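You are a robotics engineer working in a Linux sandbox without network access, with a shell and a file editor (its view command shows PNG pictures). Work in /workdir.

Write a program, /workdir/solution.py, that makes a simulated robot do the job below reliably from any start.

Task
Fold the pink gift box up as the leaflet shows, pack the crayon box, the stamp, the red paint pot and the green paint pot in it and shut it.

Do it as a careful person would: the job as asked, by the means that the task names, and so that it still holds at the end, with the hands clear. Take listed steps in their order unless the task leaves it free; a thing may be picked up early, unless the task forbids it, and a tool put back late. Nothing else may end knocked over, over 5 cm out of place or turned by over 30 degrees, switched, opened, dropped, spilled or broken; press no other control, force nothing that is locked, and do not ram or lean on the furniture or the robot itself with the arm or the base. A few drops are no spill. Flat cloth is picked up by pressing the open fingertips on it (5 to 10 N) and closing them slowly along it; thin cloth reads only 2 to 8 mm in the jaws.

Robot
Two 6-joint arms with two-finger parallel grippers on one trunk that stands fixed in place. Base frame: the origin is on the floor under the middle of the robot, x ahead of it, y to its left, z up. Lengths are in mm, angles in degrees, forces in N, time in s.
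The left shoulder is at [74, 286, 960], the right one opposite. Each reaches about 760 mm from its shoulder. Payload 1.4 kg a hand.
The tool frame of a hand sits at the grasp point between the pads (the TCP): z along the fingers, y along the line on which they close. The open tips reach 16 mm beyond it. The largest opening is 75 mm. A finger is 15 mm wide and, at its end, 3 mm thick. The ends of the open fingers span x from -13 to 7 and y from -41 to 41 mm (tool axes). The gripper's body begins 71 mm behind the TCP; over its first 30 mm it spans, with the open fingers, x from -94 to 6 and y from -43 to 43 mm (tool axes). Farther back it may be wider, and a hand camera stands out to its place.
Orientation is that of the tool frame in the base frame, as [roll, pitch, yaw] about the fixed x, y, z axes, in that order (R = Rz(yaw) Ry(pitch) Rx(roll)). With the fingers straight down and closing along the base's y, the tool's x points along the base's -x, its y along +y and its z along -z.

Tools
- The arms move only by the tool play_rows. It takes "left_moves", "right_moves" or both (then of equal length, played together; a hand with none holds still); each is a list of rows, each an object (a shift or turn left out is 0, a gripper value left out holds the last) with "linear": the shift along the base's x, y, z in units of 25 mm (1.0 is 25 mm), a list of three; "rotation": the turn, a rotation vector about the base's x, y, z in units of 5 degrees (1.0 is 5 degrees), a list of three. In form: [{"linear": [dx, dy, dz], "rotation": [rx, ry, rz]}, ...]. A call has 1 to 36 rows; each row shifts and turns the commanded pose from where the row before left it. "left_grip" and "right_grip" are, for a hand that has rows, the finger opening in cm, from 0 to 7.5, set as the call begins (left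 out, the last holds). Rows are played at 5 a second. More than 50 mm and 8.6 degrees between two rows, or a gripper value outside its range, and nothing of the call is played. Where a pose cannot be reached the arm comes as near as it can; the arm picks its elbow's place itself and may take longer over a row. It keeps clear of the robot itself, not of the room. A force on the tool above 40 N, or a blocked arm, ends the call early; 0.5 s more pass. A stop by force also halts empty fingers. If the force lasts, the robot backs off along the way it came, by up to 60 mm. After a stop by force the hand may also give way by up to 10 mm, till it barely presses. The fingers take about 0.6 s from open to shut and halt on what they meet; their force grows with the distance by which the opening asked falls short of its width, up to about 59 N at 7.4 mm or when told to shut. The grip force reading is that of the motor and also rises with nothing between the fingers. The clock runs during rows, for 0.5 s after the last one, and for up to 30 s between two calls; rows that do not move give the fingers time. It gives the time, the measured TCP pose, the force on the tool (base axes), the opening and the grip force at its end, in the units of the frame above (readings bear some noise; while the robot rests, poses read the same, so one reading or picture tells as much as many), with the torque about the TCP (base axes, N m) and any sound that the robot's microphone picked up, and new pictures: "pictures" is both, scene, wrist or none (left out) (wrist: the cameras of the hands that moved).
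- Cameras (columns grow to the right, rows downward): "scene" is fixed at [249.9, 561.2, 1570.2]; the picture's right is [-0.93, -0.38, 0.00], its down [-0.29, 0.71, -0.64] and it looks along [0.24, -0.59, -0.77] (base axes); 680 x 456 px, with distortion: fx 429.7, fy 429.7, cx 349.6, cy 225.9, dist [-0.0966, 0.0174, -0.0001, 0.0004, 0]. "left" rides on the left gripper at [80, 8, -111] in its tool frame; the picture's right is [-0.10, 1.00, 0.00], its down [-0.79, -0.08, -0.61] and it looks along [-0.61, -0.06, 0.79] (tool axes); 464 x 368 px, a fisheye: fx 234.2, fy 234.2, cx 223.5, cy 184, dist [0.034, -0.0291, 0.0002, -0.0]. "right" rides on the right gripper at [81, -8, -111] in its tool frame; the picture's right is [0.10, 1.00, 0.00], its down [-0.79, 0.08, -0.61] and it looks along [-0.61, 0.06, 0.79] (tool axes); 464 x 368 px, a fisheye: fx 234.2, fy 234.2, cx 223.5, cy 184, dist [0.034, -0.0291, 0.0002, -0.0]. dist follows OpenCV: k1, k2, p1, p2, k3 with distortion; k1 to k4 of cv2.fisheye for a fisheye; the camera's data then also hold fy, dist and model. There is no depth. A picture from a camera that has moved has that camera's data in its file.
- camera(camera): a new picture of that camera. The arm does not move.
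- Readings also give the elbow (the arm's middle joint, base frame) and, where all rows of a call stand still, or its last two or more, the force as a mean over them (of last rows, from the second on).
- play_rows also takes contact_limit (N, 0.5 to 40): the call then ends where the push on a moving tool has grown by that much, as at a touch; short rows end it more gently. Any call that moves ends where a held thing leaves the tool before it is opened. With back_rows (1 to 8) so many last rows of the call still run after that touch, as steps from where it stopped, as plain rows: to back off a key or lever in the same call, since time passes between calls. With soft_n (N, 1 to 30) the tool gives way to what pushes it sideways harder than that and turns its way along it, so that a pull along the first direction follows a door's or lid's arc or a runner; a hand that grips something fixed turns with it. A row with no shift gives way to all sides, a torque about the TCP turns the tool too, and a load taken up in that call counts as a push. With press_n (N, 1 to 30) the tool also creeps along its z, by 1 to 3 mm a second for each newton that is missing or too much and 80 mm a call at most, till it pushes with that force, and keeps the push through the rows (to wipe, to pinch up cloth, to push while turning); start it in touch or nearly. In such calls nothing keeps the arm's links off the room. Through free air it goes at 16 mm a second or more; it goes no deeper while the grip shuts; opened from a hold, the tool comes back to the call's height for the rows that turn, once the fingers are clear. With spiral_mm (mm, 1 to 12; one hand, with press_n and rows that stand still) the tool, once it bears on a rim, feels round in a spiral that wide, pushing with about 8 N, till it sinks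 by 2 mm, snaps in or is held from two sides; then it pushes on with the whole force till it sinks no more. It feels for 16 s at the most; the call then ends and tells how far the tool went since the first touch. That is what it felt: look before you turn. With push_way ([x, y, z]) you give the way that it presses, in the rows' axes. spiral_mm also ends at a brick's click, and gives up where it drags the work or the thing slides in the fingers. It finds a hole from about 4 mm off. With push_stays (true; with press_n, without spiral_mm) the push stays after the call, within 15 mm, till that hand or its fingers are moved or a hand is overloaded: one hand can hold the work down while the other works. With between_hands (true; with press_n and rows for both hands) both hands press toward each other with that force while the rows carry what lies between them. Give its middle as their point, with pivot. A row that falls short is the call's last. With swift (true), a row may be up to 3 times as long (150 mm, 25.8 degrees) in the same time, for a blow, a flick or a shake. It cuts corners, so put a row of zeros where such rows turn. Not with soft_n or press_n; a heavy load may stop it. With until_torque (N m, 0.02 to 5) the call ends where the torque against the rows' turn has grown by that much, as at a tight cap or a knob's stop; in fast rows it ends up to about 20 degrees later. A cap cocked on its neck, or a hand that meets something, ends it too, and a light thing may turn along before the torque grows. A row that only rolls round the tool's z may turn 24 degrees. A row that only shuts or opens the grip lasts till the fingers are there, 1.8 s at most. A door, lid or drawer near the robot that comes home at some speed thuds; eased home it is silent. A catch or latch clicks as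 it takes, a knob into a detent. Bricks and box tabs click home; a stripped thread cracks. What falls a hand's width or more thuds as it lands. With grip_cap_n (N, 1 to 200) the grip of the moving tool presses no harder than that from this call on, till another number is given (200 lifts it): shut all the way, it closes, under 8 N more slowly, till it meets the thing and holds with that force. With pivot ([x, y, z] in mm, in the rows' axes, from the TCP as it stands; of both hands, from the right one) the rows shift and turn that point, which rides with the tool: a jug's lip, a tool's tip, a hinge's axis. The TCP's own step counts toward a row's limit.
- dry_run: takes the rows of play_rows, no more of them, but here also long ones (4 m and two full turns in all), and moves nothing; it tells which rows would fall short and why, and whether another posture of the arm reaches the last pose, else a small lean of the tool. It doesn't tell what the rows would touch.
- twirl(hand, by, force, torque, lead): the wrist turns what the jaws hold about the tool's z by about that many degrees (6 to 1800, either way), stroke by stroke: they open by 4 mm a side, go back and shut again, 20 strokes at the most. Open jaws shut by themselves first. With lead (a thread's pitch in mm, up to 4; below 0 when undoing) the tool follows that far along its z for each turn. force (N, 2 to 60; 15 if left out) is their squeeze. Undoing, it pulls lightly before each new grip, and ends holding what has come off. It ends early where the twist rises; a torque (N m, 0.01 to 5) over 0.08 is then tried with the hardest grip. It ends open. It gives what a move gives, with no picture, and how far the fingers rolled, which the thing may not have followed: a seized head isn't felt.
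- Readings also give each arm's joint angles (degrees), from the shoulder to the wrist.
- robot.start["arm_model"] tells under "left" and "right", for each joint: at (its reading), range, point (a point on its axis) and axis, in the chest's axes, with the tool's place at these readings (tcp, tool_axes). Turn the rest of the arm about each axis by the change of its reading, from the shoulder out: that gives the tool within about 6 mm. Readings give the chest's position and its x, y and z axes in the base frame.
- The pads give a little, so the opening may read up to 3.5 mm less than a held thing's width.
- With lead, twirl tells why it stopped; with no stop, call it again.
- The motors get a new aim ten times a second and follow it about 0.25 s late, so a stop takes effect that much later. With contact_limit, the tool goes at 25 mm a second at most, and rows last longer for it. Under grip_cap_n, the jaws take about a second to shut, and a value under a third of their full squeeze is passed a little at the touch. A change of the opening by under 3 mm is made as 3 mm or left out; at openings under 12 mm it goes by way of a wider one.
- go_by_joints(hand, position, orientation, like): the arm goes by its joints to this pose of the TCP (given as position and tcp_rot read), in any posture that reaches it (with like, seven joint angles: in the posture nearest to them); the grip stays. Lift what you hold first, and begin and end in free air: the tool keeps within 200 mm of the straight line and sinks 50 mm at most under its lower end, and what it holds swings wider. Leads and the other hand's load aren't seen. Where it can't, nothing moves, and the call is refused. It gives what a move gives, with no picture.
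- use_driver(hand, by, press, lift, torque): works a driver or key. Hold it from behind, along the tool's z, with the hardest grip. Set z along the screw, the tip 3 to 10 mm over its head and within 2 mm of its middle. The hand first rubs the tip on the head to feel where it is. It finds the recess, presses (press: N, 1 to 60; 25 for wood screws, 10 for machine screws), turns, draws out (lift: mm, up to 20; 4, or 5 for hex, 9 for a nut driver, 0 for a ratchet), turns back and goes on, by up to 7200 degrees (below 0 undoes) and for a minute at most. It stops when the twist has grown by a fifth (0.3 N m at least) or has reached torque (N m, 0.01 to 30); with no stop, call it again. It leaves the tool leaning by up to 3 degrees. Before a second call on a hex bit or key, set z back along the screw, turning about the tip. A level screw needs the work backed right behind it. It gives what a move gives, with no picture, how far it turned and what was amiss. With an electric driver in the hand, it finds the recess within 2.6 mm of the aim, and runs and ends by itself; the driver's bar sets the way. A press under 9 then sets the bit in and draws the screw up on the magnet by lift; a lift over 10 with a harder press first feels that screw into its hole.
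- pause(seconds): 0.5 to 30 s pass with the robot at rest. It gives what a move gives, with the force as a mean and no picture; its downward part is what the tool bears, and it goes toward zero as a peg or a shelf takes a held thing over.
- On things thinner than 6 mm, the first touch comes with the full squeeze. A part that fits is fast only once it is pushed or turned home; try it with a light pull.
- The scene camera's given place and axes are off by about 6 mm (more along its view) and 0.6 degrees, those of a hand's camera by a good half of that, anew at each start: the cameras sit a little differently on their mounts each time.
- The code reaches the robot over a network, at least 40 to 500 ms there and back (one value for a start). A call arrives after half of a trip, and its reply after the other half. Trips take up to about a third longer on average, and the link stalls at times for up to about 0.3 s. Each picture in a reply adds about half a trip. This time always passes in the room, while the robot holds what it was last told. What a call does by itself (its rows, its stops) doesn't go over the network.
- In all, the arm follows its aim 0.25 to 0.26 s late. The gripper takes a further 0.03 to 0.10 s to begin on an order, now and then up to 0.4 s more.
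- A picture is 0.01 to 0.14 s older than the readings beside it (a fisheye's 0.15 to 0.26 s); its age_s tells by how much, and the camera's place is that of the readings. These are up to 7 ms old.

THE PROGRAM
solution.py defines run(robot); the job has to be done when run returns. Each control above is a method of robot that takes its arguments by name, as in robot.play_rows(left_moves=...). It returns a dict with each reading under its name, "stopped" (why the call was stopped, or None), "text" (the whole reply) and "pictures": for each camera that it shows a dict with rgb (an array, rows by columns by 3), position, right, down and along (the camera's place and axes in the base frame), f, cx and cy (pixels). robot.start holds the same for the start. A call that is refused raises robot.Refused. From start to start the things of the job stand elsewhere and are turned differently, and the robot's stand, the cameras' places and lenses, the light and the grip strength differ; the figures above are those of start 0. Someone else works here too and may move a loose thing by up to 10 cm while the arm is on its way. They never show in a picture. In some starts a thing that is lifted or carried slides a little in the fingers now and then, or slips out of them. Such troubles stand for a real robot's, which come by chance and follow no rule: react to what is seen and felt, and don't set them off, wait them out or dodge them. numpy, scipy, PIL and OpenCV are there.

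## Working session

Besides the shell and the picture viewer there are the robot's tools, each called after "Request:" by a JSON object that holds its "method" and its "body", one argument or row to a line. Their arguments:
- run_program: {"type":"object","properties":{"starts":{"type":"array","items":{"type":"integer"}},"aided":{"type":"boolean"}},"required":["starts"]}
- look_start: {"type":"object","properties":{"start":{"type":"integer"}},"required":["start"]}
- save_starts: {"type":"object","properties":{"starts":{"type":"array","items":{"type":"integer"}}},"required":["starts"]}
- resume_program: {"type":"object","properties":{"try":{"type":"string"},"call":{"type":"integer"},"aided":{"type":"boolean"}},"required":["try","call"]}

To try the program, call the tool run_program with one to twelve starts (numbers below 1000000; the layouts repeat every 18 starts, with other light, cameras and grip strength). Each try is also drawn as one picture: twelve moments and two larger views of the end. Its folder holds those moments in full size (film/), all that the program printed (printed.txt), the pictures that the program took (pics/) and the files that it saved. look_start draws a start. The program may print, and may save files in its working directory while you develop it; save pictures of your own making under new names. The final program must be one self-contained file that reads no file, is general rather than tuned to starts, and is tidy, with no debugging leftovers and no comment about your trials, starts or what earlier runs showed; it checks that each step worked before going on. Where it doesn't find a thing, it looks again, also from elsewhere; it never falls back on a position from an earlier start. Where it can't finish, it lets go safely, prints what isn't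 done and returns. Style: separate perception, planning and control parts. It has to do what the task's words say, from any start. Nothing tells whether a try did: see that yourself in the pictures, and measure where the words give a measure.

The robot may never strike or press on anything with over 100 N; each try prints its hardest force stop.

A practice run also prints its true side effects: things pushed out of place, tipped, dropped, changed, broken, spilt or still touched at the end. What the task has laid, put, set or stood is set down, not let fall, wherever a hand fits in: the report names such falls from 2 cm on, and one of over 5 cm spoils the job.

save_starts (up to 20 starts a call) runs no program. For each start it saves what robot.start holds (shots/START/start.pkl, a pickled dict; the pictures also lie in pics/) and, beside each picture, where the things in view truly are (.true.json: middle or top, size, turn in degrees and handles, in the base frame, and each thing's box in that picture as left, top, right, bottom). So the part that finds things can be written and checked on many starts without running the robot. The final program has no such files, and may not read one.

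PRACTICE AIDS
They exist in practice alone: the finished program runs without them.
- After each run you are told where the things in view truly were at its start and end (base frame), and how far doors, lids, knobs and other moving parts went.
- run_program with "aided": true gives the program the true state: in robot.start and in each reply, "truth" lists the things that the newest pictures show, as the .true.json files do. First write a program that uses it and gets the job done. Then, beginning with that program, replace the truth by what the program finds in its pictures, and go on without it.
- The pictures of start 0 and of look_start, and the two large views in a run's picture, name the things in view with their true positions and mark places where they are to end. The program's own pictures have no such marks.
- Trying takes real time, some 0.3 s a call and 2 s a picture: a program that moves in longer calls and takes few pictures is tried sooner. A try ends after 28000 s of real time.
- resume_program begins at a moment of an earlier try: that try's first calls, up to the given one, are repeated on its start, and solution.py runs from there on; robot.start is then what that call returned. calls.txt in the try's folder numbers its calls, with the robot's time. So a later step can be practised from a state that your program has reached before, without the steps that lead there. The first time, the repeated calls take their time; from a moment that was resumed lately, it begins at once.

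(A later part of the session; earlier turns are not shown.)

```bash
cd /workdir; cat src/2_plan.py
```

```text
# ======================================================================================
# Planning: the hands' paths, in the box frame
# ======================================================================================

TIP = vec(0, 0, 16)
BASE_FRAME = np.zeros(3)
SQUEEZE = 12

# A spot of the tool is at a point, with the tool in an attitude, and the tool exerts a force through a bearing spot.
Station = namedtuple('Station', 'point attitude spot force bearing', defaults=(TIP, None, None))
# One move through stations, with the jaws' opening, the longest step, the grip's cap and rows of rest at its end.
Stroke = namedtuple('Stroke', 'stations gap pace cap rest', defaults=(None, 45, 200, 0))

FLAP_DEPTHS = {'side': 45.3, 'wing': 36.8, 'flap': 35.8, 'top': 48.9}


def attitude(camera, toward=(0, 1), lean=0):
    """Fingers down, with the camera on one side of them and the hand leaning toward a side."""
    x = vec(camera[0], camera[1], 0)
    return turn(lean * np.cross(UP, vec(toward[0], toward[1], 0))) @ np.column_stack([x, np.cross(-UP, x), -UP])


def pad(tool, side, gap):
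    """The tip of the pad of the finger that is on this side."""
    return vec(0, np.sign(tool[:2, 1] @ side[:2]) * gap / 2, 16)


def placed(station, box):
    """The pose of the tool at a station, in the base frame."""
    rotation = rot_z(box[2]) @ station.attitude
    return vec(box[0], box[1], TABLE) + rot_z(box[2]) @ station.point - rotation @ station.spot, rotation


def least_margin(strokes, hand, box):
    return min(joint_margin(placed(station, box), hand) for stroke in strokes for station in stroke.stations)


def within_reach(station, hand, box):
    """The station, with the hand leaning toward its shoulder as far as it takes to get there."""
    toward = rot_z(-box[2]) @ unit((shoulder(hand) - placed(station, box)[0]) * [1, 1, 0])
    leaning = [station._replace(attitude=turn(lean * np.cross(UP, toward)) @ station.attitude)
               for lean in range(0, 25, 4)]
    return max(leaning, key=lambda choice: min(joint_margin(placed(choice, box), hand), 8))


def crease_of(name):
    """A point on the crease of a panel whose parent lies flat, the way out from it, and the panel's depth."""
    _, point, out = HINGES[name]
    return vec(*point, CARD / 2), vec(*out, 0), FLAP_DEPTHS[name.strip('-+')]


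PINCH_LEAN, PINCH_GRIP = 25, 18
PINCH_STALL = 138       # the fold beyond which closing jaws would drag the pinning finger along


def pinch_round(name, angle, end, side, force):
    """One finger pins the card while the other draws the panel's edge up and over by a lean of the hand.

    Once the panel stands high enough the jaws overfold it to end; an upright one is also pressed down by leaning
    back. Gives the strokes and whether they overfold it.
    """
    origin, out, depth = crease_of(name)
    back = min(50, 70 - depth * cos_sin(angle)[0])
    heel, press = origin - out * back + UP * CARD / 2, -UP * force

    def rise(lean):
        return np.degrees(np.arcsin(min(0.95, cos_sin(angle)[1] + back / depth * cos_sin(lean)[1])))

    def span(lean, above):
        return min(depth * cos_sin(above)[0] + back * cos_sin(lean)[0], 75)

    def pinned(lean, gap, force=None, share=0.0, shift=0):
        tool = attitude(side * np.cross(out, UP), -out, lean)
        spot = pad(tool, -out, gap)
        return Station(heel + shift, tool, spot, force, spot * [1, 1 - 2 * share, 1])

    last, upright = rise(PINCH_LEAN) > 56, angle >= 60
    gap = span(PINCH_LEAN, rise(PINCH_LEAN)) - (2 if last else 7)
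    if upright:
        gap = span(PINCH_LEAN, angle - PINCH_LEAN)
    elif last:
        gap = max(gap, span(PINCH_LEAN, 56) - 2)

    def held(lean):
        return gap if upright else max(gap, span(lean, rise(lean)))

    strokes = [Stroke([pinned(-2.5, 75, shift=UP * z) for z in (22 + depth * cos_sin(angle)[1], 8)], 75),
               Stroke([pinned(-2.5, 75, press * k, 0.4) for k in (0, 0.05, 0.2, 0.5, 1)], pace=20),
               Stroke([pinned(-2.5, held(0), press, 0.2)], gap, 30, PINCH_GRIP),
               Stroke([pinned(lean, held(lean), press) for lean in np.linspace(0, PINCH_LEAN, 10)[1:]],
                      None, 49, PINCH_GRIP)]
    if last:
        fold = PINCH_STALL if upright else end
        shut = (CARD / 2 * (1 + cos_sin(fold)[0]) + back * cos_sin(fold)[1]) / cos_sin(fold - PINCH_LEAN)[1]
        strokes += [Stroke([pinned(PINCH_LEAN, g, press - 2 * out)], g, 8, PINCH_GRIP)
                    for g in np.linspace(gap, shut, int(np.ceil((gap - shut) / 13)) + 1)[1:]]
    if upright:
        radius = np.linalg.norm([back, CARD / 2] - shut * cos_sin(PINCH_LEAN) * [1, -1])
        for fold in np.linspace(PINCH_STALL, end, 3)[1:]:
            run, height = radius * cos_sin(fold - 3) + [back, -CARD / 2]
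            g, lean = np.hypot(run, height), np.degrees(np.arctan2(height, run))
            strokes.append(Stroke([pinned(lean, g, press, 0.35)], g, 15, PINCH_GRIP, 1))
        strokes.append(Stroke([pinned(PINCH_LEAN, shut, press * 0.8, 0.1)], shut, 25))
    wide = 68 if last else 75
    return strokes + [Stroke([pinned(20, wide, press * 0.6)], wide, 49),
                      Stroke([pinned(15, wide, -3 * UP), pinned(15, wide, shift=12 * UP),
                              pinned(0, wide, shift=75 * UP)], pace=40)], last


def drag(box, shift):
    """The open fingertips press on the flat blank and take it along by this shift. In the base frame."""
    start, tool = vec(*box[:2], CARD), attitude((0, 1))
    goal, press = start + shift, -12 * UP
    return [Stroke([Station(start + UP * z, tool) for z in (60, 8)], 60),
            Stroke([Station(start, tool, force=press * k) for k in (0, 0.3, 1)], pace=20),
            Stroke([Station(goal, tool, force=press + 4 * unit(shift))], pace=15, rest=1),
            Stroke([Station(goal, tool, force=press * 0.3)] + [Station(goal + UP * z, tool) for z in (10, 80)], 75, 30)]


def wall_grip(name, angle, side, height):
    """The station at which the jaws are on the two faces of a raised side wall, this far from its crease."""
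    origin, out, _ = crease_of(name)
    angle = np.clip(angle, 84, 96)
    return Station(origin + height * (cos_sin(angle) @ [out, UP]), attitude((0, side), out, 90 - angle))


def slide_path(grip, box, goals):
    """Stations in the base frame that take the gripped box through these places."""
    stations = []
    for goal in goals:
        for place in np.linspace(box, goal, int(abs((goal - box) / [40, 40, 8]).max()) + 2)[1:]:
            stations.append(Station(vec(*place[:2], 0) + rot_z(place[2]) @ grip.point, rot_z(place[2]) @ grip.attitude))
        box = goal
    return stations


def hold_down(place, tool, force):
    """The shut jaws press on the box's floor: the strokes that begin the hold, and those that end it."""
    point = vec(*place, CARD)
    above = [Station(point - tool[:, 2] * away, tool) for away in (100, 12)]
    pressing = [Station(point, tool, force=-UP * force * k) for k in (0, 0.1, 0.25, 0.5, 0.75, 1)]
    return [Stroke(above, 0), Stroke(pressing, pace=25)], [Stroke(pressing[::-2] + above[::-1], pace=35)]


def brace(force, shut=61):
    """One finger pins the floor and the other sets a side upright, as a stop for the front wall.

    Gives the strokes that begin the hold, and those that end it.
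    """
    tool, heel = attitude((0, -1), (-0.17, -0.985), 25), vec(28, -45, CARD)

    def pinning(gap, z=0, share=None):
        return Station(heel + UP * z, tool, pad(tool, vec(-1, 0), gap) + [6, 0, 0],
                       None if share is None else -UP * force * share)

    above = [pinning(75, z) for z in (100, 12)]
    pressing = [pinning(75, 0, share) for share in (0, 0.1, 0.25, 0.5, 0.75, 1)]
    return ([Stroke(above, 75), Stroke(pressing, pace=25), Stroke([pinning(shut, 0, 1)], shut, 8, 14)],
            [Stroke(pressing[-1:], 75), Stroke(pressing[::-2] + above[::-1], pace=35)])


def ear_fold(name, side_angle, ear_angle):
    """One finger swings an ear in. Then the jaws pinch it toward its side wall."""
    across, along = (1 if name[-1] == '+' else -1), (1 if 'front' in name else -1)
    tool, wide, shut = attitude((0, along), (0, along), 25), 52, 14

    def behind(angle, clear, push, gap=wide):
        angles = {'side' + name[-1]: side_angle, name: angle}
        flat = vec(across * 116, along * np.interp(angle, [20, 90], [117 + 4 * along, 109 + 2 * along]), -clear)
        point = panel_point(name, flat, angles)
        inward = panel_point(name, flat + UP, angles) - point
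        return Station(vec(*point[:2], 13), tool, pad(tool, vec(-across, 0), gap + 3) - [4, 0, 0],
                       push * inward * [1, 1, 0])

    def astride(gap, y):
        return Station(vec(across * (87 + 25 * cos_sin(side_angle)[0]), along * y, 13), tool,
                       pad(tool, vec(across, 0), gap), vec(0, -along, 0))

    def raised(station, z):
        return station._replace(point=station.point + UP * z)

    first, last, begun = behind(ear_angle, 26, 0, 0), behind(75, 16, 0, 40), min(ear_angle + 15, 60)
    return [Stroke([raised(first, 70), raised(first, 30), first], 0), Stroke([behind(begun, 8, 1)], wide, 12),
            Stroke([behind(angle, 8, 2) for angle in np.linspace(begun, 90, 5)[1:]], pace=15),
            Stroke([astride(34, 66)], 34, 12, 20), Stroke([astride(24, 60)], 24, 8, 20),
            Stroke([astride(shut, 56)], shut, 8, 20, 2), Stroke([astride(30, 62)], 30),
            Stroke([astride(34, 84), last, raised(last, 85)], 40, 25)]


def strip_edge(angles):
    """Y and Z of the free edge of the strip that becomes the front wall."""
    return panel_point('inner', (0, 170.2, 0), angles)[1:]


def strip_lift(angles):
    """A pad pushes on the strip's edge and lifts it by friction, till it springs back no lower than a fingertip."""
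    tool, edge = attitude((1, 0), (0, 1), 10), strip_edge(angles)
    spot = pad(tool, vec(0, 1), 44) - [3, 0, 0]
    bite = min(edge[1], 10)
    start = vec(0, edge[0] + 12, edge[1] - bite)
    ground = -UP * (3 if bite < 10 else 0)
    first, lifting = np.degrees(np.arctan2(edge[1], edge[0] - 76.5)), []
    for angle in np.linspace(first + 2, 72, 14):
        out, up = np.interp(angle, [5, 30], [93, 89]) * cos_sin(angle)
        push = np.interp(angle, [15, 50], [8, 4.5])
        lifting.append(Station(vec(0, 76.5 + out, up - bite), tool, spot, vec(0, -push, 1)))
    clear = lifting[-1]._replace(force=None)
    return [Stroke([Station(start + UP * z, tool, spot) for z in (70, 15)], 44),
            Stroke([Station(start, tool, spot, ground)], pace=20, rest=1),
            Stroke([Station(start - [0, 12, 0], tool, spot, ground / 2 - [0, push, 0]) for push in (2, 5, 8)],
                   pace=15, rest=1),
            Stroke(lifting, pace=15),
            Stroke([clear, clear._replace(point=vec(0, 135, 85)), clear._replace(point=vec(0, 170, 115))], 60, 25)]


def on_strip(point, lean, gap, force=None):
    """The tip of the finger nearer to the box's middle is at a point (Y, Z) and exerts a force (Y, Z)."""
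    tool = attitude((1, 0), (0, 1), lean)
    return Station(vec(0, *point), tool, pad(tool, vec(0, -1), gap + 3) - [3, 0, 0],
                   None if force is None else vec(0, *force))


def wall_raise(angles):
    """One finger pushes the lifted strip up against its stop; the other trails outside."""
    start = np.maximum(strip_edge(angles) + [14, -20], 24)
    first = np.degrees(np.arctan2(start[1], start[0] - 76.5))
    rising = [on_strip([76.5, CARD / 2] + np.interp(angle, [first, first + 25], [84, 72]) * cos_sin(angle), 26, 46,
                       3 * cos_sin(angle + 90) - [0, 1]) for angle in np.linspace(min(first + 5, 70), 80, 5)]
    return [Stroke([on_strip(start + [25, 50], 26, 46), on_strip(start, 26, 46)], 46, 40), Stroke(rising, pace=20)]


def bent_wall_raise(angles):
    """The same for a strip that is bent already. Gives the strokes and the bend that they leave it with."""
    def touch(front, push=None, clear=0):
        more = 0.4 * (front - angles['front'])
        posed = {'front': front, 'top': min(angles['top'] + more, 88), 'inner': angles['inner'] + more}
        return on_strip(panel_point('inner', (0, 152, -2.8 - clear), posed)[1:], 22, 46,
                        push and push * cos_sin(min(sum(posed.values()) + 65, 250)))

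    first, last = angles['front'], 86
    rising = [touch(front, push) for front, push in np.linspace([first, 1], [last, 6], 6)]
    return ([Stroke([touch(first, clear=55), touch(first, clear=12)], 46, 35), Stroke(rising, pace=12)],
            min(angles['top'] + angles['inner'] + 0.8 * (last - first), 140))


def wall_roll(first):
    """That finger lays the strip over the ears and swings it home, while the other comes to back the wall."""
    def tip(bend):
        posed = {'front': 90, 'top': min(0.88 * bend, 88), 'inner': bend - min(0.88 * bend, 88)}
        return panel_point('inner', (0, np.interp(bend, [0, 80, 150], [148, 156, 158]), -2.8), posed)[1:]

    strokes = []
    for bend in np.arange(180, first - 8, -8)[::-1]:
        lean = np.interp(bend, [80, 165], [24, 0])
        gap = 46 if bend < 75 else (76 - tip(max(bend - 12, 90))[0]) / cos_sin(lean)[0]
        push = np.interp(bend, [12, 28, 90, 108], [3, 6, 8, 10]) * cos_sin(180 + bend)
        down = np.interp(bend, [110, 140], [0, 6])
        strokes.append(Stroke([on_strip(tip(bend), lean, gap, np.minimum(push, [0, -down]) - [1, 0])], gap, 12, 50))
    return strokes


def wall_squeeze():
    """The jaws shut on the doubled wall, which brings its tabs over their slots, and let go."""
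    return [Stroke([on_strip((67, 9), 0, 9, (0, -5))], 0, 12, 50, 2), Stroke([], 0, cap=15), Stroke([], 30),
            Stroke([on_strip((56.5, z), 0, 30) for z in (14, 110)], pace=30)]


def wall_press(force):
    """Both fingertips press on the front wall's top, over the tabs."""
    tool, top, spot = attitude((0, 1)), vec(0, 72, 48), TIP + [2, 0, 0]
    above = [Station(top + UP * z, tool, spot) for z in (35, 8)]
    pressing = [Station(top, tool, spot, -UP * force * k) for k in (0.1, 0.3, 0.6, 1)]
    return [Stroke(above, 70), Stroke(pressing, pace=15, rest=2), Stroke(pressing[::-2] + above[::-1], pace=35)]


def lid_lift(angles):
    """The jaws take the flap by its faces and lift the lid, till it springs back no lower than a fingertip."""
    def gripping(back, reach=16, force=None):
        posed = {'back': back, 'lid': angles['lid'], 'flap': angles['flap']}
        return Station(panel_point('flap', (0, -264.7 - reach, 0), posed),
                       attitude((1, 0), (0, 1), sum(posed.values()) - 90), force=force)

    first, eased = angles['back'], 17
    return [Stroke([gripping(first, 78), gripping(first, 55)], 36), Stroke([gripping(first)], pace=25),
            Stroke([], 0, cap=20),
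            Stroke([gripping(back, force=1.5 * UP) for back in np.linspace(first, 44, 6)[1:]], pace=35, cap=20, rest=1),
            Stroke([gripping(eased)], pace=35, cap=20), Stroke([], 60), Stroke([gripping(eased, 70)], pace=35)]


def on_lid(slope, push=0.0, clear=0.0):
    """The shut fingers bear on the lid near its edge, with back wall and lid bent by slope in all."""
    back = min(0.88 * slope, 89)
    tool, inward = attitude((1, 0), (0, 1), np.interp(slope, [70, 180], [-30, -15])), vec(0, *cos_sin(slope - 90)) * [1, 1, -1]
    edge = panel_point('lid', (0, -264.7, -CARD / 2), {'back': back, 'lid': slope - back})
    under = slope < 72
    inset = np.interp(slope, [110, 160], [28, 45]) * (vec(0, *cos_sin(-72)) if under else vec(0, *cos_sin(-slope)))
    return Station(edge + inset - clear * (vec(0, *cos_sin(18)) if under else inward), tool,
                   pad(tool, vec(0, 1), 6) + [2, 0, 0], push * inward)


def lid_push(first, last, push=2):
    count = int(abs(last - first) / 8) + 2
    return [Stroke([on_lid(slope, push) for slope in np.linspace(first, last, count)[1:]], pace=25, rest=1)]


def lid_approach(slope):
    behind = on_lid(slope, clear=22)
    return [Stroke([behind._replace(point=behind.point - 70 * behind.attitude[:, 2]), behind], 0, 40)]


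def fence(y, z, push=0.0):
    """The shut fingers, leaning away from the box, have their tips here."""
    tool = attitude((1, 0), (0, 1), 45)
    return Station(vec(0, y, z), tool, pad(tool, vec(0, -1), 6) + [2, 0, 0], vec(0, -push, 0))


CREASE_STIFFNESS = 3.6      # N mm for each degree by which a long crease would spring back


def on_flap(slope, flap, relaxed, clear=0.0):
    """Those fingertips bear on the flap and hold both it and the lid at these angles. The flap rests at relaxed."""
    angles = {'back': 87, 'lid': slope - 87, 'flap': flap}
    point = panel_point('flap', (0, -288.7, -3 - clear), angles)
    levers = [point - panel_point('lid', (0, y, 0), angles) for y in (-264.7, -121.6)]
    springs = vec(min(flap - relaxed, 0.31 * flap + 12), min(3 * (flap - relaxed), 35))
    force = np.linalg.solve([[z, -y] for _, y, z in levers], CREASE_STIFFNESS * springs)
    return Station(point, attitude((1, 0), (0, 1), 45), TIP + [2, 0, 0], vec(0, *force))


def back_stop(force):
    """The shut fingers stand on the table behind the back wall: the strokes that begin the hold, and that end it."""
    tool = attitude((1, 0), (0, -1), 6)

    def behind(y, z, force=None):
        return Station(vec(0, y, z), tool, TIP + [2, 0, 0], force)

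    pressing = [behind(-83, 0, -UP * force * k) for k in (0.05, 0.25, 0.5, 0.75, 1)]
    return ([Stroke([behind(-60, 130), behind(-106, 90), behind(-106, 12)], 0, 35),
             Stroke([behind(-83, 8)], pace=12, rest=1), Stroke(pressing, pace=25)],
            [Stroke(pressing[::-2] + [behind(-100, 15), behind(-106, 90), behind(-60, 130)], pace=35)])


def holding(good, place, heading, force=None):
    """The jaws are about a thing whose foot is at this place, with the camera toward the heading."""
    camera = cos_sin(heading)
    return Station(place + UP * good.grip, attitude(camera, camera, good.lean), TIP + [2, 0, 0], force)


def pick_up(good, place, heading):
    """The strokes that take a thing from above and lift it."""
    above, grip, lifted = (holding(good, place + UP * z, heading) for z in (50, 0, 62 - place[2]))
    return [Stroke([above], min(good.width + 24, 75), rest=1), Stroke([grip], pace=20, rest=1),
            Stroke([], 0, cap=SQUEEZE, rest=3), Stroke([lifted], pace=30, cap=SQUEEZE)]


def best_heading(good, place, yaw, others):
    """The heading from which the right hand can take a thing with its fingers clear of the others, or None."""
    def merit(heading):
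        fingers = place[:2] + np.outer([-1, 1], cos_sin(heading + 90)) * (good.width / 2 + 14)
        room = min([np.linalg.norm(fingers - other[:2], axis=1).min() for other in others] + [42])
        return room + margins[heading] / 8 - abs(wrap(heading - 180)) / 45

    margins = {heading: least_margin(pick_up(good, place, heading), 'right', BASE_FRAME)
               for heading in np.arange(0, 360, good.period or 30) + yaw}
    return max([heading for heading in margins if margins[heading] > 7], key=merit, default=None)


def draw_nearer(good, place, yaw):
    """Both fingertips go behind a thing that lies too far off, and draw it toward the right shoulder."""
    away = unit((place - shoulder('right'))[:2])
    offs = np.arange(4) * 90 + yaw - np.degrees(np.arctan2(away[1], away[0]))
    face = np.argmin(abs(wrap(offs)))
    if good.period:
        away = cos_sin(90 * face + yaw)
    depth, breadth = (good.width, good.length) if face % 2 else (good.length, good.width)
    tool = attitude(-away, -away, 25)

    def behind(distance, z):
        station = Station(place + [*(away * (depth / 2 + distance)), z], tool, TIP + [7, 0, 0])
        return within_reach(station, 'right', BASE_FRAME)

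    return [Stroke([behind(24, 55)], breadth / 2), Stroke([behind(24, 7)], pace=20, rest=1),
            Stroke([behind(-50, 7)], pace=15, rest=1), Stroke([behind(-30, 9), behind(-30, 60)], pace=30)]


def put_down(good):
    """The strokes that set a held thing at its place in the box, and those that leave it there."""
    def over(z, force=None):
        return holding(good, vec(*good.place, CARD + z), 0, force)

    return ([Stroke([over(62)], pace=35, cap=SQUEEZE),
             Stroke([over(12), over(0, -2.5 * UP)], pace=18, cap=SQUEEZE, rest=1)],
            [Stroke([over(0)], good.width + 9, rest=1), Stroke([over(35), over(70)], pace=30, rest=1)])


def viewpoints(target, hand, box, height=120):
    """Reachable stations from which the hand's camera sees a point, the best reachable first."""
    stations = [Station(vec(*(target - 45 * cos_sin(heading)), height), attitude(cos_sin(heading)))
                for heading in range(0, 360, 45)]
    margins = [joint_margin(placed(station, box), hand) for station in stations]
    return [stations[i] for i in np.argsort(margins)[::-1] if margins[i] > 9]


def box_places(edge):
    """The ways (x, y, yaw) that the box is slid, within the arms' reach and with its near panels on the table."""
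    x, pivot, close = max(385, edge + 140), max(345, edge + 100), max(358, edge + 60)
    return {'wing': [vec(x, 380, 0)],
            'turn': [vec(x - 10, 380, -20), vec(pivot, 350, -55), vec(pivot, 300, -125), vec(x, 220, -170),
                     vec(x, 200, -180)],
            'front': [vec(close, 135, -180)], 'pack': [vec(close, 55, -180)]}


def overhead(x, y, z, heading=180):
    return [Stroke([Station(vec(x, y, z), attitude(cos_sin(heading)))], 75, rest=1)]
```

```bash
cd /workdir; cat src/3_act.py src/4_job.py
```

```text
# ======================================================================================
# Control: playing strokes on soft arms
# ======================================================================================

LONGEST_PULL = 0.085    # m by which a command may lie beyond the tool before the arm counts as blocked


class Halted(Trouble):
    """A move ended early."""


class Arms:
    """Moves the hands to true poses, allowing for the arms' estimated errors and for their give."""

    def __init__(self, robot, estimate):
        self.robot, self.estimate, self.readings = robot, estimate, robot.start
        self.command = {hand: self.read_pose(hand) for hand in HANDS}
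        self.holds = {}
        self.clicks = 0

    def read_pose(self, hand):
        roll, pitch, yaw = self.readings[hand + '_tcp_rot']
        return vec(*self.readings[hand + '_position']), rot_z(yaw) @ rot_y(pitch) @ rot_x(roll)

    def joints(self, hand):
        return inverse(self.read_pose(hand), hand)

    def gap(self, hand):
        return self.readings[hand + '_finger_gap']

    def station(self, hand, box, spot=TIP):
        """Where the hand is, in the frame of this box."""
        position, rotation = self.estimate.tool_pose(self.joints(hand), hand)
        back = rot_z(-box[2])
        return Station(back @ (position + rotation @ spot - [box[0], box[1], TABLE]), back @ rotation, spot)

    def picture(self, camera):
        return View(self.robot.camera(camera=camera)['pictures'][camera])

    def aim(self, hand, station, box):
        """The pose to command so that the hand truly is at the station and exerts its force."""
        position, rotation = wanted = placed(station, box)
        for _ in range(3):
            reached = self.estimate.tool_pose(inverse((position, rotation), hand), hand)
            position, rotation = position + wanted[0] - reached[0], wanted[1] @ reached[1].T @ rotation
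        q = inverse((position, rotation), hand)
        if station.force is not None:
            bearing = station.spot if station.bearing is None else station.bearing
            give = lever_arms(q, hand, position + rotation @ bearing) @ rot_z(box[2]) @ station.force / JOINT_STIFFNESS
            pull = np.linalg.norm(give @ lever_arms(q, hand, position))
            q = q + np.degrees(give) * min(1, LONGEST_PULL / (pull + 1e-9))
        return forward(np.clip(q, JOINT_LOW, JOINT_HIGH), hand)

    def _rows(self, hand, poses, pace):
        """The pose after each row on the way through these poses. Wide turns follow the joints, without sinking."""
        rows, last = [], self.command[hand]
        for pose in poses:
            between = []
            if np.linalg.norm(turn_of(pose[1] @ last[1].T)) > 25:
                floor = [-np.inf, -np.inf, min(last[0][2], pose[0][2])]
                joints = np.linspace(inverse(last, hand), inverse(pose, hand), 5)[1:-1]
                between = [(np.maximum(p, floor), r) for p, r in (forward(q, hand) for q in joints)]
            for step in between + [pose]:
                shift, rotation = step[0] - last[0], turn_of(step[1] @ last[1].T)
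                count = int(max(np.linalg.norm(shift) / pace, np.linalg.norm(rotation) / 8.4)) + 1
                rows += [(last[0] + shift * k, turn(rotation * k) @ last[1]) for k in np.linspace(0, 1, count + 1)[1:]]
                last = step
        return rows

    def _call(self, hand, rows, stroke):
        """Plays up to 36 rows, keeps track of the commanded poses, and gives the reason for an early end, if any."""
        starts, other = [self.command[hand]] + rows, other_hand(hand)
        moves = [{'linear': ((b[0] - a[0]) / 25).tolist(), 'rotation': (turn_of(b[1] @ a[1].T) / 5).tolist()}
                 for a, b in zip(starts, rows)]
        grip = {} if stroke.gap is None else {hand + '_grip': float(np.clip(stroke.gap, 0, 75)) / 10}
        resting = self.read_pose(other)
        try:
            self.readings = self.robot.play_rows(**{hand + '_moves': moves}, **grip, grip_cap_n=stroke.cap)
        except self.robot.Refused as refusal:
            return str(refusal)
        self.clicks += self.readings['text'].count('click')
        if self.readings['stopped']:
            self.command = {hand: self.read_pose(hand), other: resting}
            return self.readings['stopped']
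        short = re.search(r'out of reach.*?row (\d+)', self.readings['text'])
        if short:
            pressing = np.linalg.norm(self.readings[hand + '_ft_force']) > 10
            self.command[hand] = starts[int(short[1]) - 1] if pressing else self.read_pose(hand)
            return 'out of reach'
        self.command[hand] = rows[-1]
        return None

    def _send(self, hand, poses, stroke):
        """Goes through commanded poses. A stop slackens the other hand too, so its hold is then taken up again."""
        other = other_hand(hand)
        held = self.command[other]
        rows = self._rows(hand, poses, stroke.pace) + [poses[-1]] * stroke.rest
        for first in range(0, len(rows), 36):
            stopped = self._call(hand, rows[first:first + 36], stroke)
            if stopped:
                if other in self.holds and self.command[other] is not held:
                    self._call(other, self._rows(other, [held], 20)[:36], Stroke([]))
                return stopped
        return None

    def play(self, hand, strokes, box=None, carrying=False):
        """Plays strokes that are given in the frame of the box as it is estimated, or of another one."""
        box = self.estimate.box if box is None else box
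        for stroke in strokes:
            poses = [self.aim(hand, station, box) for station in stroke.stations] or [self.command[hand]]
            for tries_left in (2, 1, 0):
                stopped = self._send(hand, poses, stroke)
                if not stopped:
                    break
                if carrying or 'left the tool' not in stopped or not tries_left:
                    raise Halted(f'the {hand} hand was halted ({stopped})')
                poses = poses[np.argmin([np.linalg.norm(pose[0] - self.command[hand][0]) for pose in poses]):]

    def hold(self, hand, begin, end):
        """Begins a hold, which lasts till let_go plays the strokes that end it."""
        self.play(hand, begin)
        self.holds[hand] = end

    def let_go(self, hand):
        self.play(hand, self.holds.pop(hand, []))

    def _make_up(self, hand, goal, box, extra, most):
        """Where the hand has got to, and the extra force that makes up for most of its lag."""
        position, rotation = self.read_pose(hand)
        levers = lever_arms(self.joints(hand), hand, position + rotation @ goal.spot) @ rot_z(box[2])
        here = self.station(hand, box, goal.spot).point
        extra = extra + 0.8e-3 * np.linalg.solve(levers.T @ (levers / JOINT_STIFFNESS[:, None]), goal.point - here)
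        return here, extra * min(1, most / (np.linalg.norm(extra) + 1e-9))

    def steer(self, hand, stations, extra, most=6):
        """Goes to one station after another, making up for each lag at the next. Gives the extra force so learnt."""
        for goal in stations:
            self.play(hand, [Stroke([goal._replace(force=goal.force + extra)], pace=10, rest=1)])
            here, extra = self._make_up(hand, goal, self.estimate.box, extra, most)
            self.note(hand, goal, goal.point - here, extra, 0)
        return extra

    def follow(self, hand, strokes, most=11):
        """Pushes along strokes of one station each, against a load that is known only roughly.

        The aim stays two stations ahead of the hand, and a hand that lags pushes harder, by up to most.
        Tells whether it got to the end.
        """
        box, extra, reached, stuck = self.estimate.box, np.zeros(3), 0, 0
        path = [stroke.stations[0] for stroke in strokes]
        while stuck < 7:
            ahead = min(reached + 2, len(path) - 1)
            goal = path[ahead]
            self.play(hand, [strokes[ahead]._replace(stations=[goal._replace(force=goal.force + extra)])])
            if ahead == len(path) - 1:
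                return True
            here, extra = self._make_up(hand, goal, box, extra, most)
            gain = np.argmin([np.linalg.norm(station.point - here) for station in path[reached:ahead + 2]])
            reached, stuck = reached + gain, 0 if gain else stuck + 1
            self.note(hand, goal, goal.point - here, extra, reached)
        return False

    def note(self, *what):
        pass

    def withdraw(self, hand, gap):
        """Opens the jaws and lifts the hand straight up from where it is."""
        here = self.station(hand, BASE_FRAME)
        above = within_reach(here._replace(point=vec(*here.point[:2], max(here.point[2] + 30, 90))), hand, BASE_FRAME)
        for stroke in Stroke([here._replace(point=here.point + 2 * UP)], gap), Stroke([above], pace=25):
            with suppress(Halted):
                self.play(hand, [stroke], BASE_FRAME)

    def attempt(self, hand, strokes, box=None, gap=None):
        """Plays the strokes and tells whether they ran through. If not, the hand is withdrawn with that gap."""
        try:
            self.play(hand, strokes, box)
        except Halted:
            self.withdraw(hand, gap)
            return False
        return True


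# ======================================================================================
# The job: each step is played, looked at and repeated where it fell short
# ======================================================================================

class Job:
    def __init__(self, robot):
        self.estimate = Estimate()
        self.arms = Arms(robot, self.estimate)
        self.press = 28
        self.places = {}
        self.seen = {}

    # ---- Looking

    def angles(self):
        return {name: self.estimate.angle(name) for name in PANELS}

    def glance(self, hand):
        return self.estimate.absorb(self.arms.picture(hand), hand, self.arms.joints(hand), self.arms.gap(hand))

    def view_from(self, hand, station):
        self.arms.attempt(hand, [Stroke([station], 75, rest=1)])
        return self.glance(hand)

    def look(self, hand, target=(0, 0), height=120):
        """Updates the estimate from where the hand is and, if that does not show enough, from elsewhere."""
        if self.glance(hand) and not self.estimate.unsure:
            return
        for attempt, station in enumerate(viewpoints(vec(*target), hand, self.estimate.box, height)[:4]):
            if self.view_from(hand, station) and (not self.estimate.unsure or attempt > 0):
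                self.estimate.unsure.clear()
                return
        raise Trouble('the box was not found')

    def approach(self, hand, plan):
        """Goes to where a plan begins, looks from there, and gives the plan as it then stands."""
        first = plan()[0]
        self.arms.play(hand, [first._replace(stations=first.stations[:1], rest=1)])
        self.estimate.box_moved(3)
        self.glance(hand)
        return plan()

    def learn_arm(self, hand, target):
        """Views of the box in several postures tell the arm's errors. Gives how many of them showed it."""
        box, shown = self.estimate.box, 0
        to_shoulder = rot_z(-box[2]) @ (shoulder(hand) - placed(Station(vec(*target, 0), np.eye(3)), box)[0])
        heading = np.degrees(np.arctan2(to_shoulder[1], to_shoulder[0]))
        for roll, lean, height in ((80, 0, 130), (0, -20, 100), (-80, 20, 90), (0, 0, 80)):
            camera = cos_sin(heading + roll)
            station = Station(vec(*(target - 30 * camera), height), attitude(camera, cos_sin(heading + 90), lean))
            if joint_margin(placed(station, box), hand) > 9:
                shown += self.view_from(hand, station)
        return shown

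    def find_box(self):
        self.arms.play('right', overhead(300, -330, 190), BASE_FRAME)
        for aside in (None, (300, 480, 200), (320, -20, 200)):
            if aside:
                self.arms.play('left', overhead(*aside), BASE_FRAME)
            scene = self.arms.picture('scene')
            self.places = box_places(table_edge(scene))
            self.estimate.box_moved(15 if aside else 0, search_box(scene, vec(430, 210, 0), np.zeros(len(PANELS)), 200, 48)[1])
            self.glance('left')
            if self.learn_arm('left', vec(-30, -40)) >= 2:
                return
        raise Trouble('the box was not found')

    # ---- Holding and sliding the box

    def park(self, hand):
        self.arms.play(hand, overhead(0, -170, 130, 0) if hand == 'left' else overhead(40, 330, 150, 0))

    def hold(self, hand, plan):
        self.arms.hold(hand, self.approach(hand, lambda: plan[0]), plan[1])

    def clear_of_trunk(self):
        """Drags a blank that lies too near for the hand to get at its near side."""
        for _ in range(3):
            box = self.estimate.box
            if box[0] > 385:
                return
            shift = vec(410 - box[0], 0, 0)
            self.arms.attempt('left', drag(box, shift), BASE_FRAME, 75)
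            self.estimate.box_moved(15, box + shift)
            self.look('left')

    def slide_box(self, hand, grips, goals):
        """Takes the box by a raised wall, with the handiest of these grips, and slides it through these places."""
        for _ in range(3):
            grip = max(grips, key=lambda grip: least_margin([Stroke(slide_path(grip, self.estimate.box, goals))],
                                                            hand, BASE_FRAME))
            def above():
                return within_reach(grip._replace(point=grip.point + 70 * UP), hand, self.estimate.box)

            self.arms.play(hand, self.approach(hand, lambda: [Stroke([above()], 36), Stroke([grip], pace=25),
                                                              Stroke([], 0, cap=22)]))
            self.arms.play(hand, [Stroke(slide_path(grip, self.estimate.box, goals), pace=40, cap=22, rest=1)],
                           BASE_FRAME)
            self.estimate.box_moved(8, goals[-1])
            self.arms.play(hand, [Stroke([], 36), Stroke([above()], pace=40, rest=1)])
            self.look(hand)
            if (abs(self.estimate.box - goals[-1]) < [25, 25, 10]).all():
                return
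            goals = [goal for goal in goals[:-1] if goal[2] < self.estimate.box[2]] + goals[-1:]
        raise Trouble('the box could not be slid')

    def slide_by_side(self, name, goals):
        self.slide_box('left', [wall_grip(name, self.estimate.angle(name), side, 17) for side in (-1, 1)], goals)

    # ---- Folding

    def pinch(self, name, end):
        """One round of pinching a panel up. Tells whether it was overfolded, and None if the hand was halted."""
        def plan():
            return max((pinch_round(name, self.estimate.angle(name), end, side, self.press) for side in (-1, 1)),
                       key=lambda choice: least_margin(choice[0][:1], 'left', self.estimate.box))

        if self.estimate.angle(name) < 6:
            self.approach('left', lambda: plan()[0])
        angle, (strokes, overfolds) = self.estimate.angle(name), plan()
        if not self.arms.attempt('left', strokes, gap=75):
            self.press, overfolds = max(self.press - 1.5, 23), False
        self.estimate.box_moved(3)
        self.estimate.panel_moved(name, 0.69 * end - 30 if overfolds else angle + 14, angle - 8, 105)
        self.look('left', HINGES[name][1])
        return overfolds

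    def crease(self, name, wanted, end, ease=4):
        """Folds a panel over, in rounds, till it springs back to no less than the wanted angle."""
        for _ in range(14):
            if self.estimate.angle(name) >= wanted:
                return
            if self.pinch(name, end):
                wanted, end = wanted - ease, min(end + 5, 177)
        raise Trouble(f'the {name} does not stay up')

    def fold_sides_and_wings(self):
        self.clear_of_trunk()
        self.crease('side-', 87, 161, 2)
        clear = vec(self.places['wing'][0][0], self.estimate.box[1] + 60, 0)
        self.slide_by_side('side-', [clear] + self.places['wing'])
        self.crease('wing-', 86, 171, 1.5)
        self.slide_by_side('side-', self.places['turn'])
        self.crease('side+', 87, 161, 2)
        self.crease('wing+', 86, 171, 1.5)
        self.crease('flap', 36, 95)
        self.slide_by_side('side+', self.places['front'])

    def tuck_ears(self, hand, end):
        for mark in '-+':
            name, side = f'{end} ear{mark}', 'side' + mark
            for tries in range(4):
                if self.estimate.angle(name) > 78 - 3 * tries:
                    break
                if tries == 3:
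                    raise Trouble(f'the {name} does not stay in')
                self.arms.attempt(hand, self.approach(
                    hand, lambda: ear_fold(name, self.estimate.angle(side), self.estimate.angle(name))), gap=45)
                self.estimate.box_moved(3)
                self.estimate.panel_moved(side, self.estimate.angle(side), spread=2)
                self.estimate.panel_moved(name, 83, -4, 104)
                self.look(hand, (0, np.sign(HINGES[name][1][1]) * 140))

    def lift_strip(self):
        for _ in range(4):
            if strip_edge(self.angles())[1] > 36:
                return
            self.arms.attempt('right', self.approach('right', lambda: strip_lift(self.angles())), gap=60)
            self.estimate.panel_moved('top', self.estimate.angle('top') + 3)
            self.estimate.panel_moved('front', 30, -2, 60)
            self.look('right', (0, 150))
        raise Trouble('the front strip could not be lifted')

    def fold_front_ears(self):
        self.park('left')
        self.learn_arm('right', vec(10, 150))
        self.park('right')
        self.pinch('top', 0)
        self.hold('left', hold_down((0, -30), attitude((1, 0), (0, -1), 25), 30))
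        self.tuck_ears('right', 'front')
        self.lift_strip()

    def roll_front_wall(self):
        for _ in range(3):
            angles = self.angles()
            strokes, bend = (wall_raise(angles), 4) if angles['top'] + angles['inner'] < 30 else bent_wall_raise(angles)
            try:
                self.arms.play('right', strokes)
                if not self.arms.follow('right', wall_roll(bend)):
                    raise Halted('the strip jams')
                self.arms.play('right', wall_squeeze())
            except Halted:
                self.arms.withdraw('right', 50)
            if self.wall_is_rolled():
                return
        raise Trouble('the front wall could not be rolled over')

    def wall_is_rolled(self):
        """Looks at the front wall, which either stands doubled or has sprung back."""
        sprung = [(front, top, inner) for front in range(32, 60, 4) for top in (8, 28, 44) for inner in range(2, 70, 12)]
        self.estimate.panels_moved(('front', 'top', 'inner'), [(89, 84, 95), (86, 78, 101)] + sprung)
        for name in ('side-', 'side+', 'front ear-', 'front ear+'):
            self.estimate.panel_moved(name, self.estimate.angle(name))
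        self.estimate.box_moved(3)
        self.look('right', (0, 120))
        return self.estimate.angle('front') > 75

    def lock_front_wall(self):
        """Presses the wall till both its tabs have clicked into the floor."""
        self.arms.let_go('left')
        self.park('left')
        for force in (22, 26, 30):
            self.arms.attempt('right', self.approach('right', lambda: wall_press(force)), gap=70)
            if self.arms.clicks >= 2:
                break
        for name in ('front', 'top', 'inner', 'side-', 'side+', 'front ear-', 'front ear+'):
            self.estimate.panel_moved(name, 89.5, spread=1)

    def raise_back_wall(self):
        self.slide_box('right', [Station(vec(0, 73, 20), attitude((1, 0)))], self.places['pack'])
        self.hold('right', hold_down((0, 12), attitude((1, 0), (0, 1), 35), 22))
        self.tuck_ears('left', 'back')
        self.arms.play('left', self.approach('left', lambda: lid_lift(self.angles())))
        self.estimate.panel_moved('back', 17, -2, 40)
        self.glance('left')
        slope = max(self.estimate.angle('back') + self.estimate.angle('lid'), 15)
        self.arms.play('left', lid_approach(slope) + lid_push(slope, 126) + lid_push(126, 60, 0)
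                       + [Stroke([on_lid(60, clear=30)])])
        self.arms.let_go('right')
        self.estimate.box_moved(3)
        self.estimate.panel_moved('back', 50, 0, 70)
        self.estimate.panel_moved('lid', 14, 0, 40)
        self.look('right', (0, 30))

    # ---- Packing

    def spot(self, name, near, reach):
        """Looks for a thing from where the right hand is. Gives its foot and yaw, or None."""
        view = self.estimate.locate(self.arms.picture('right'), 'right', self.arms.joints('right'))
        for other, good in GOODS.items():
            found = find_good(view, good, *((near, reach) if other == name else (vec(*near[:2], BOARD), 330)))
            if other == name and not found and reach < 330:
                found = find_good(view, good, vec(*near[:2], BOARD), 330)
            if found:
                level = CARD if (abs(self.in_box(found[0])) < [86, 76]).all() else BOARD
                found = find_good(view, good, vec(*found[0][:2], level), 20) or found
                self.seen[other] = found
            if other == name:
                result = found
        return result

    def in_box(self, place):
        return (rot_z(-self.estimate.box[2]) @ place - rot_z(-self.estimate.box[2]) @ vec(*self.estimate.box[:2], 0))[:2]

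    def search(self, name):
        """Finds a thing, from one place after another."""
        box = self.estimate.box
        lookouts = [(400, -220), (box[0] + 20, box[1] - 50), (480, -330), (300, -330), (470, -120), (380, -480)]
        for x, y in lookouts:
            self.arms.attempt('right', overhead(x, y, 130), BASE_FRAME)
            found = self.spot(name, vec(x, y, BOARD), 330)
            if found:
                return found
        raise Trouble(f'the {name} was not found')

    def is_packed(self, name, place, yaw):
        good, turned = GOODS[name], yaw - self.estimate.box[2]
        extent = abs(cos_sin(turned)) * good.length + abs(cos_sin(turned + 90)) * good.width if good.period else good.width
        return (abs(self.in_box(place) - [0, -5]) + extent / 2 < [79, 63]).all()

    def pack(self, name):
        good, deeper = GOODS[name], 0
        found = self.seen.get(name) or self.search(name)
        for _ in range(10):
            place, yaw = found
            if self.is_packed(name, place, yaw):
                return
            heading = best_heading(good, place, yaw, [seen[0] for other, seen in self.seen.items() if other != name])
            if heading is None:
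                self.arms.attempt('right', draw_nearer(good, place, yaw), BASE_FRAME)
                found = self.spot(name, place, 90) or self.search(name)
                continue
            self.arms.play('right', pick_up(good, place, heading)[:1], BASE_FRAME)
            found = self.spot(name, place, 40)
            if found and np.linalg.norm(found[0] - place) < 25 and abs(wrap(found[1] - yaw, good.period or 1)) < 20:
                place, heading = found[0], heading + wrap(found[1] - yaw, good.period or 1)
                if self.carry(good, pick_up(good, place - UP * deeper, heading)):
                    place = placed(Station(vec(*good.place, 0), np.eye(3), np.zeros(3)), self.estimate.box)[0] * [1, 1, 0]
                else:
                    deeper = 4
                found = self.spot(name, place + UP * CARD, 40)
            found = found or self.search(name)
        raise Trouble(f'the {name} could not be packed')

    def carry(self, good, picking):
        """Takes a thing and sets it in the box. False if it was missed or lost on the way."""
        laying, leaving = put_down(good)
        try:
            self.arms.play('right', picking[:3], BASE_FRAME)
            for strokes, frame in ((picking[3:], BASE_FRAME), (laying[:1], None), (laying[1:], None)):
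                if abs(self.arms.gap('right') - good.width + 1) > 8:
                    raise Halted('nothing is held')
                self.arms.play('right', strokes, frame, carrying=True)
        except Halted:
            self.arms.withdraw('right', good.width + 16)
            return False
        self.arms.play('right', leaving)
        return True

    def pack_goods(self):
        for name in GOODS:
            self.pack(name)
```

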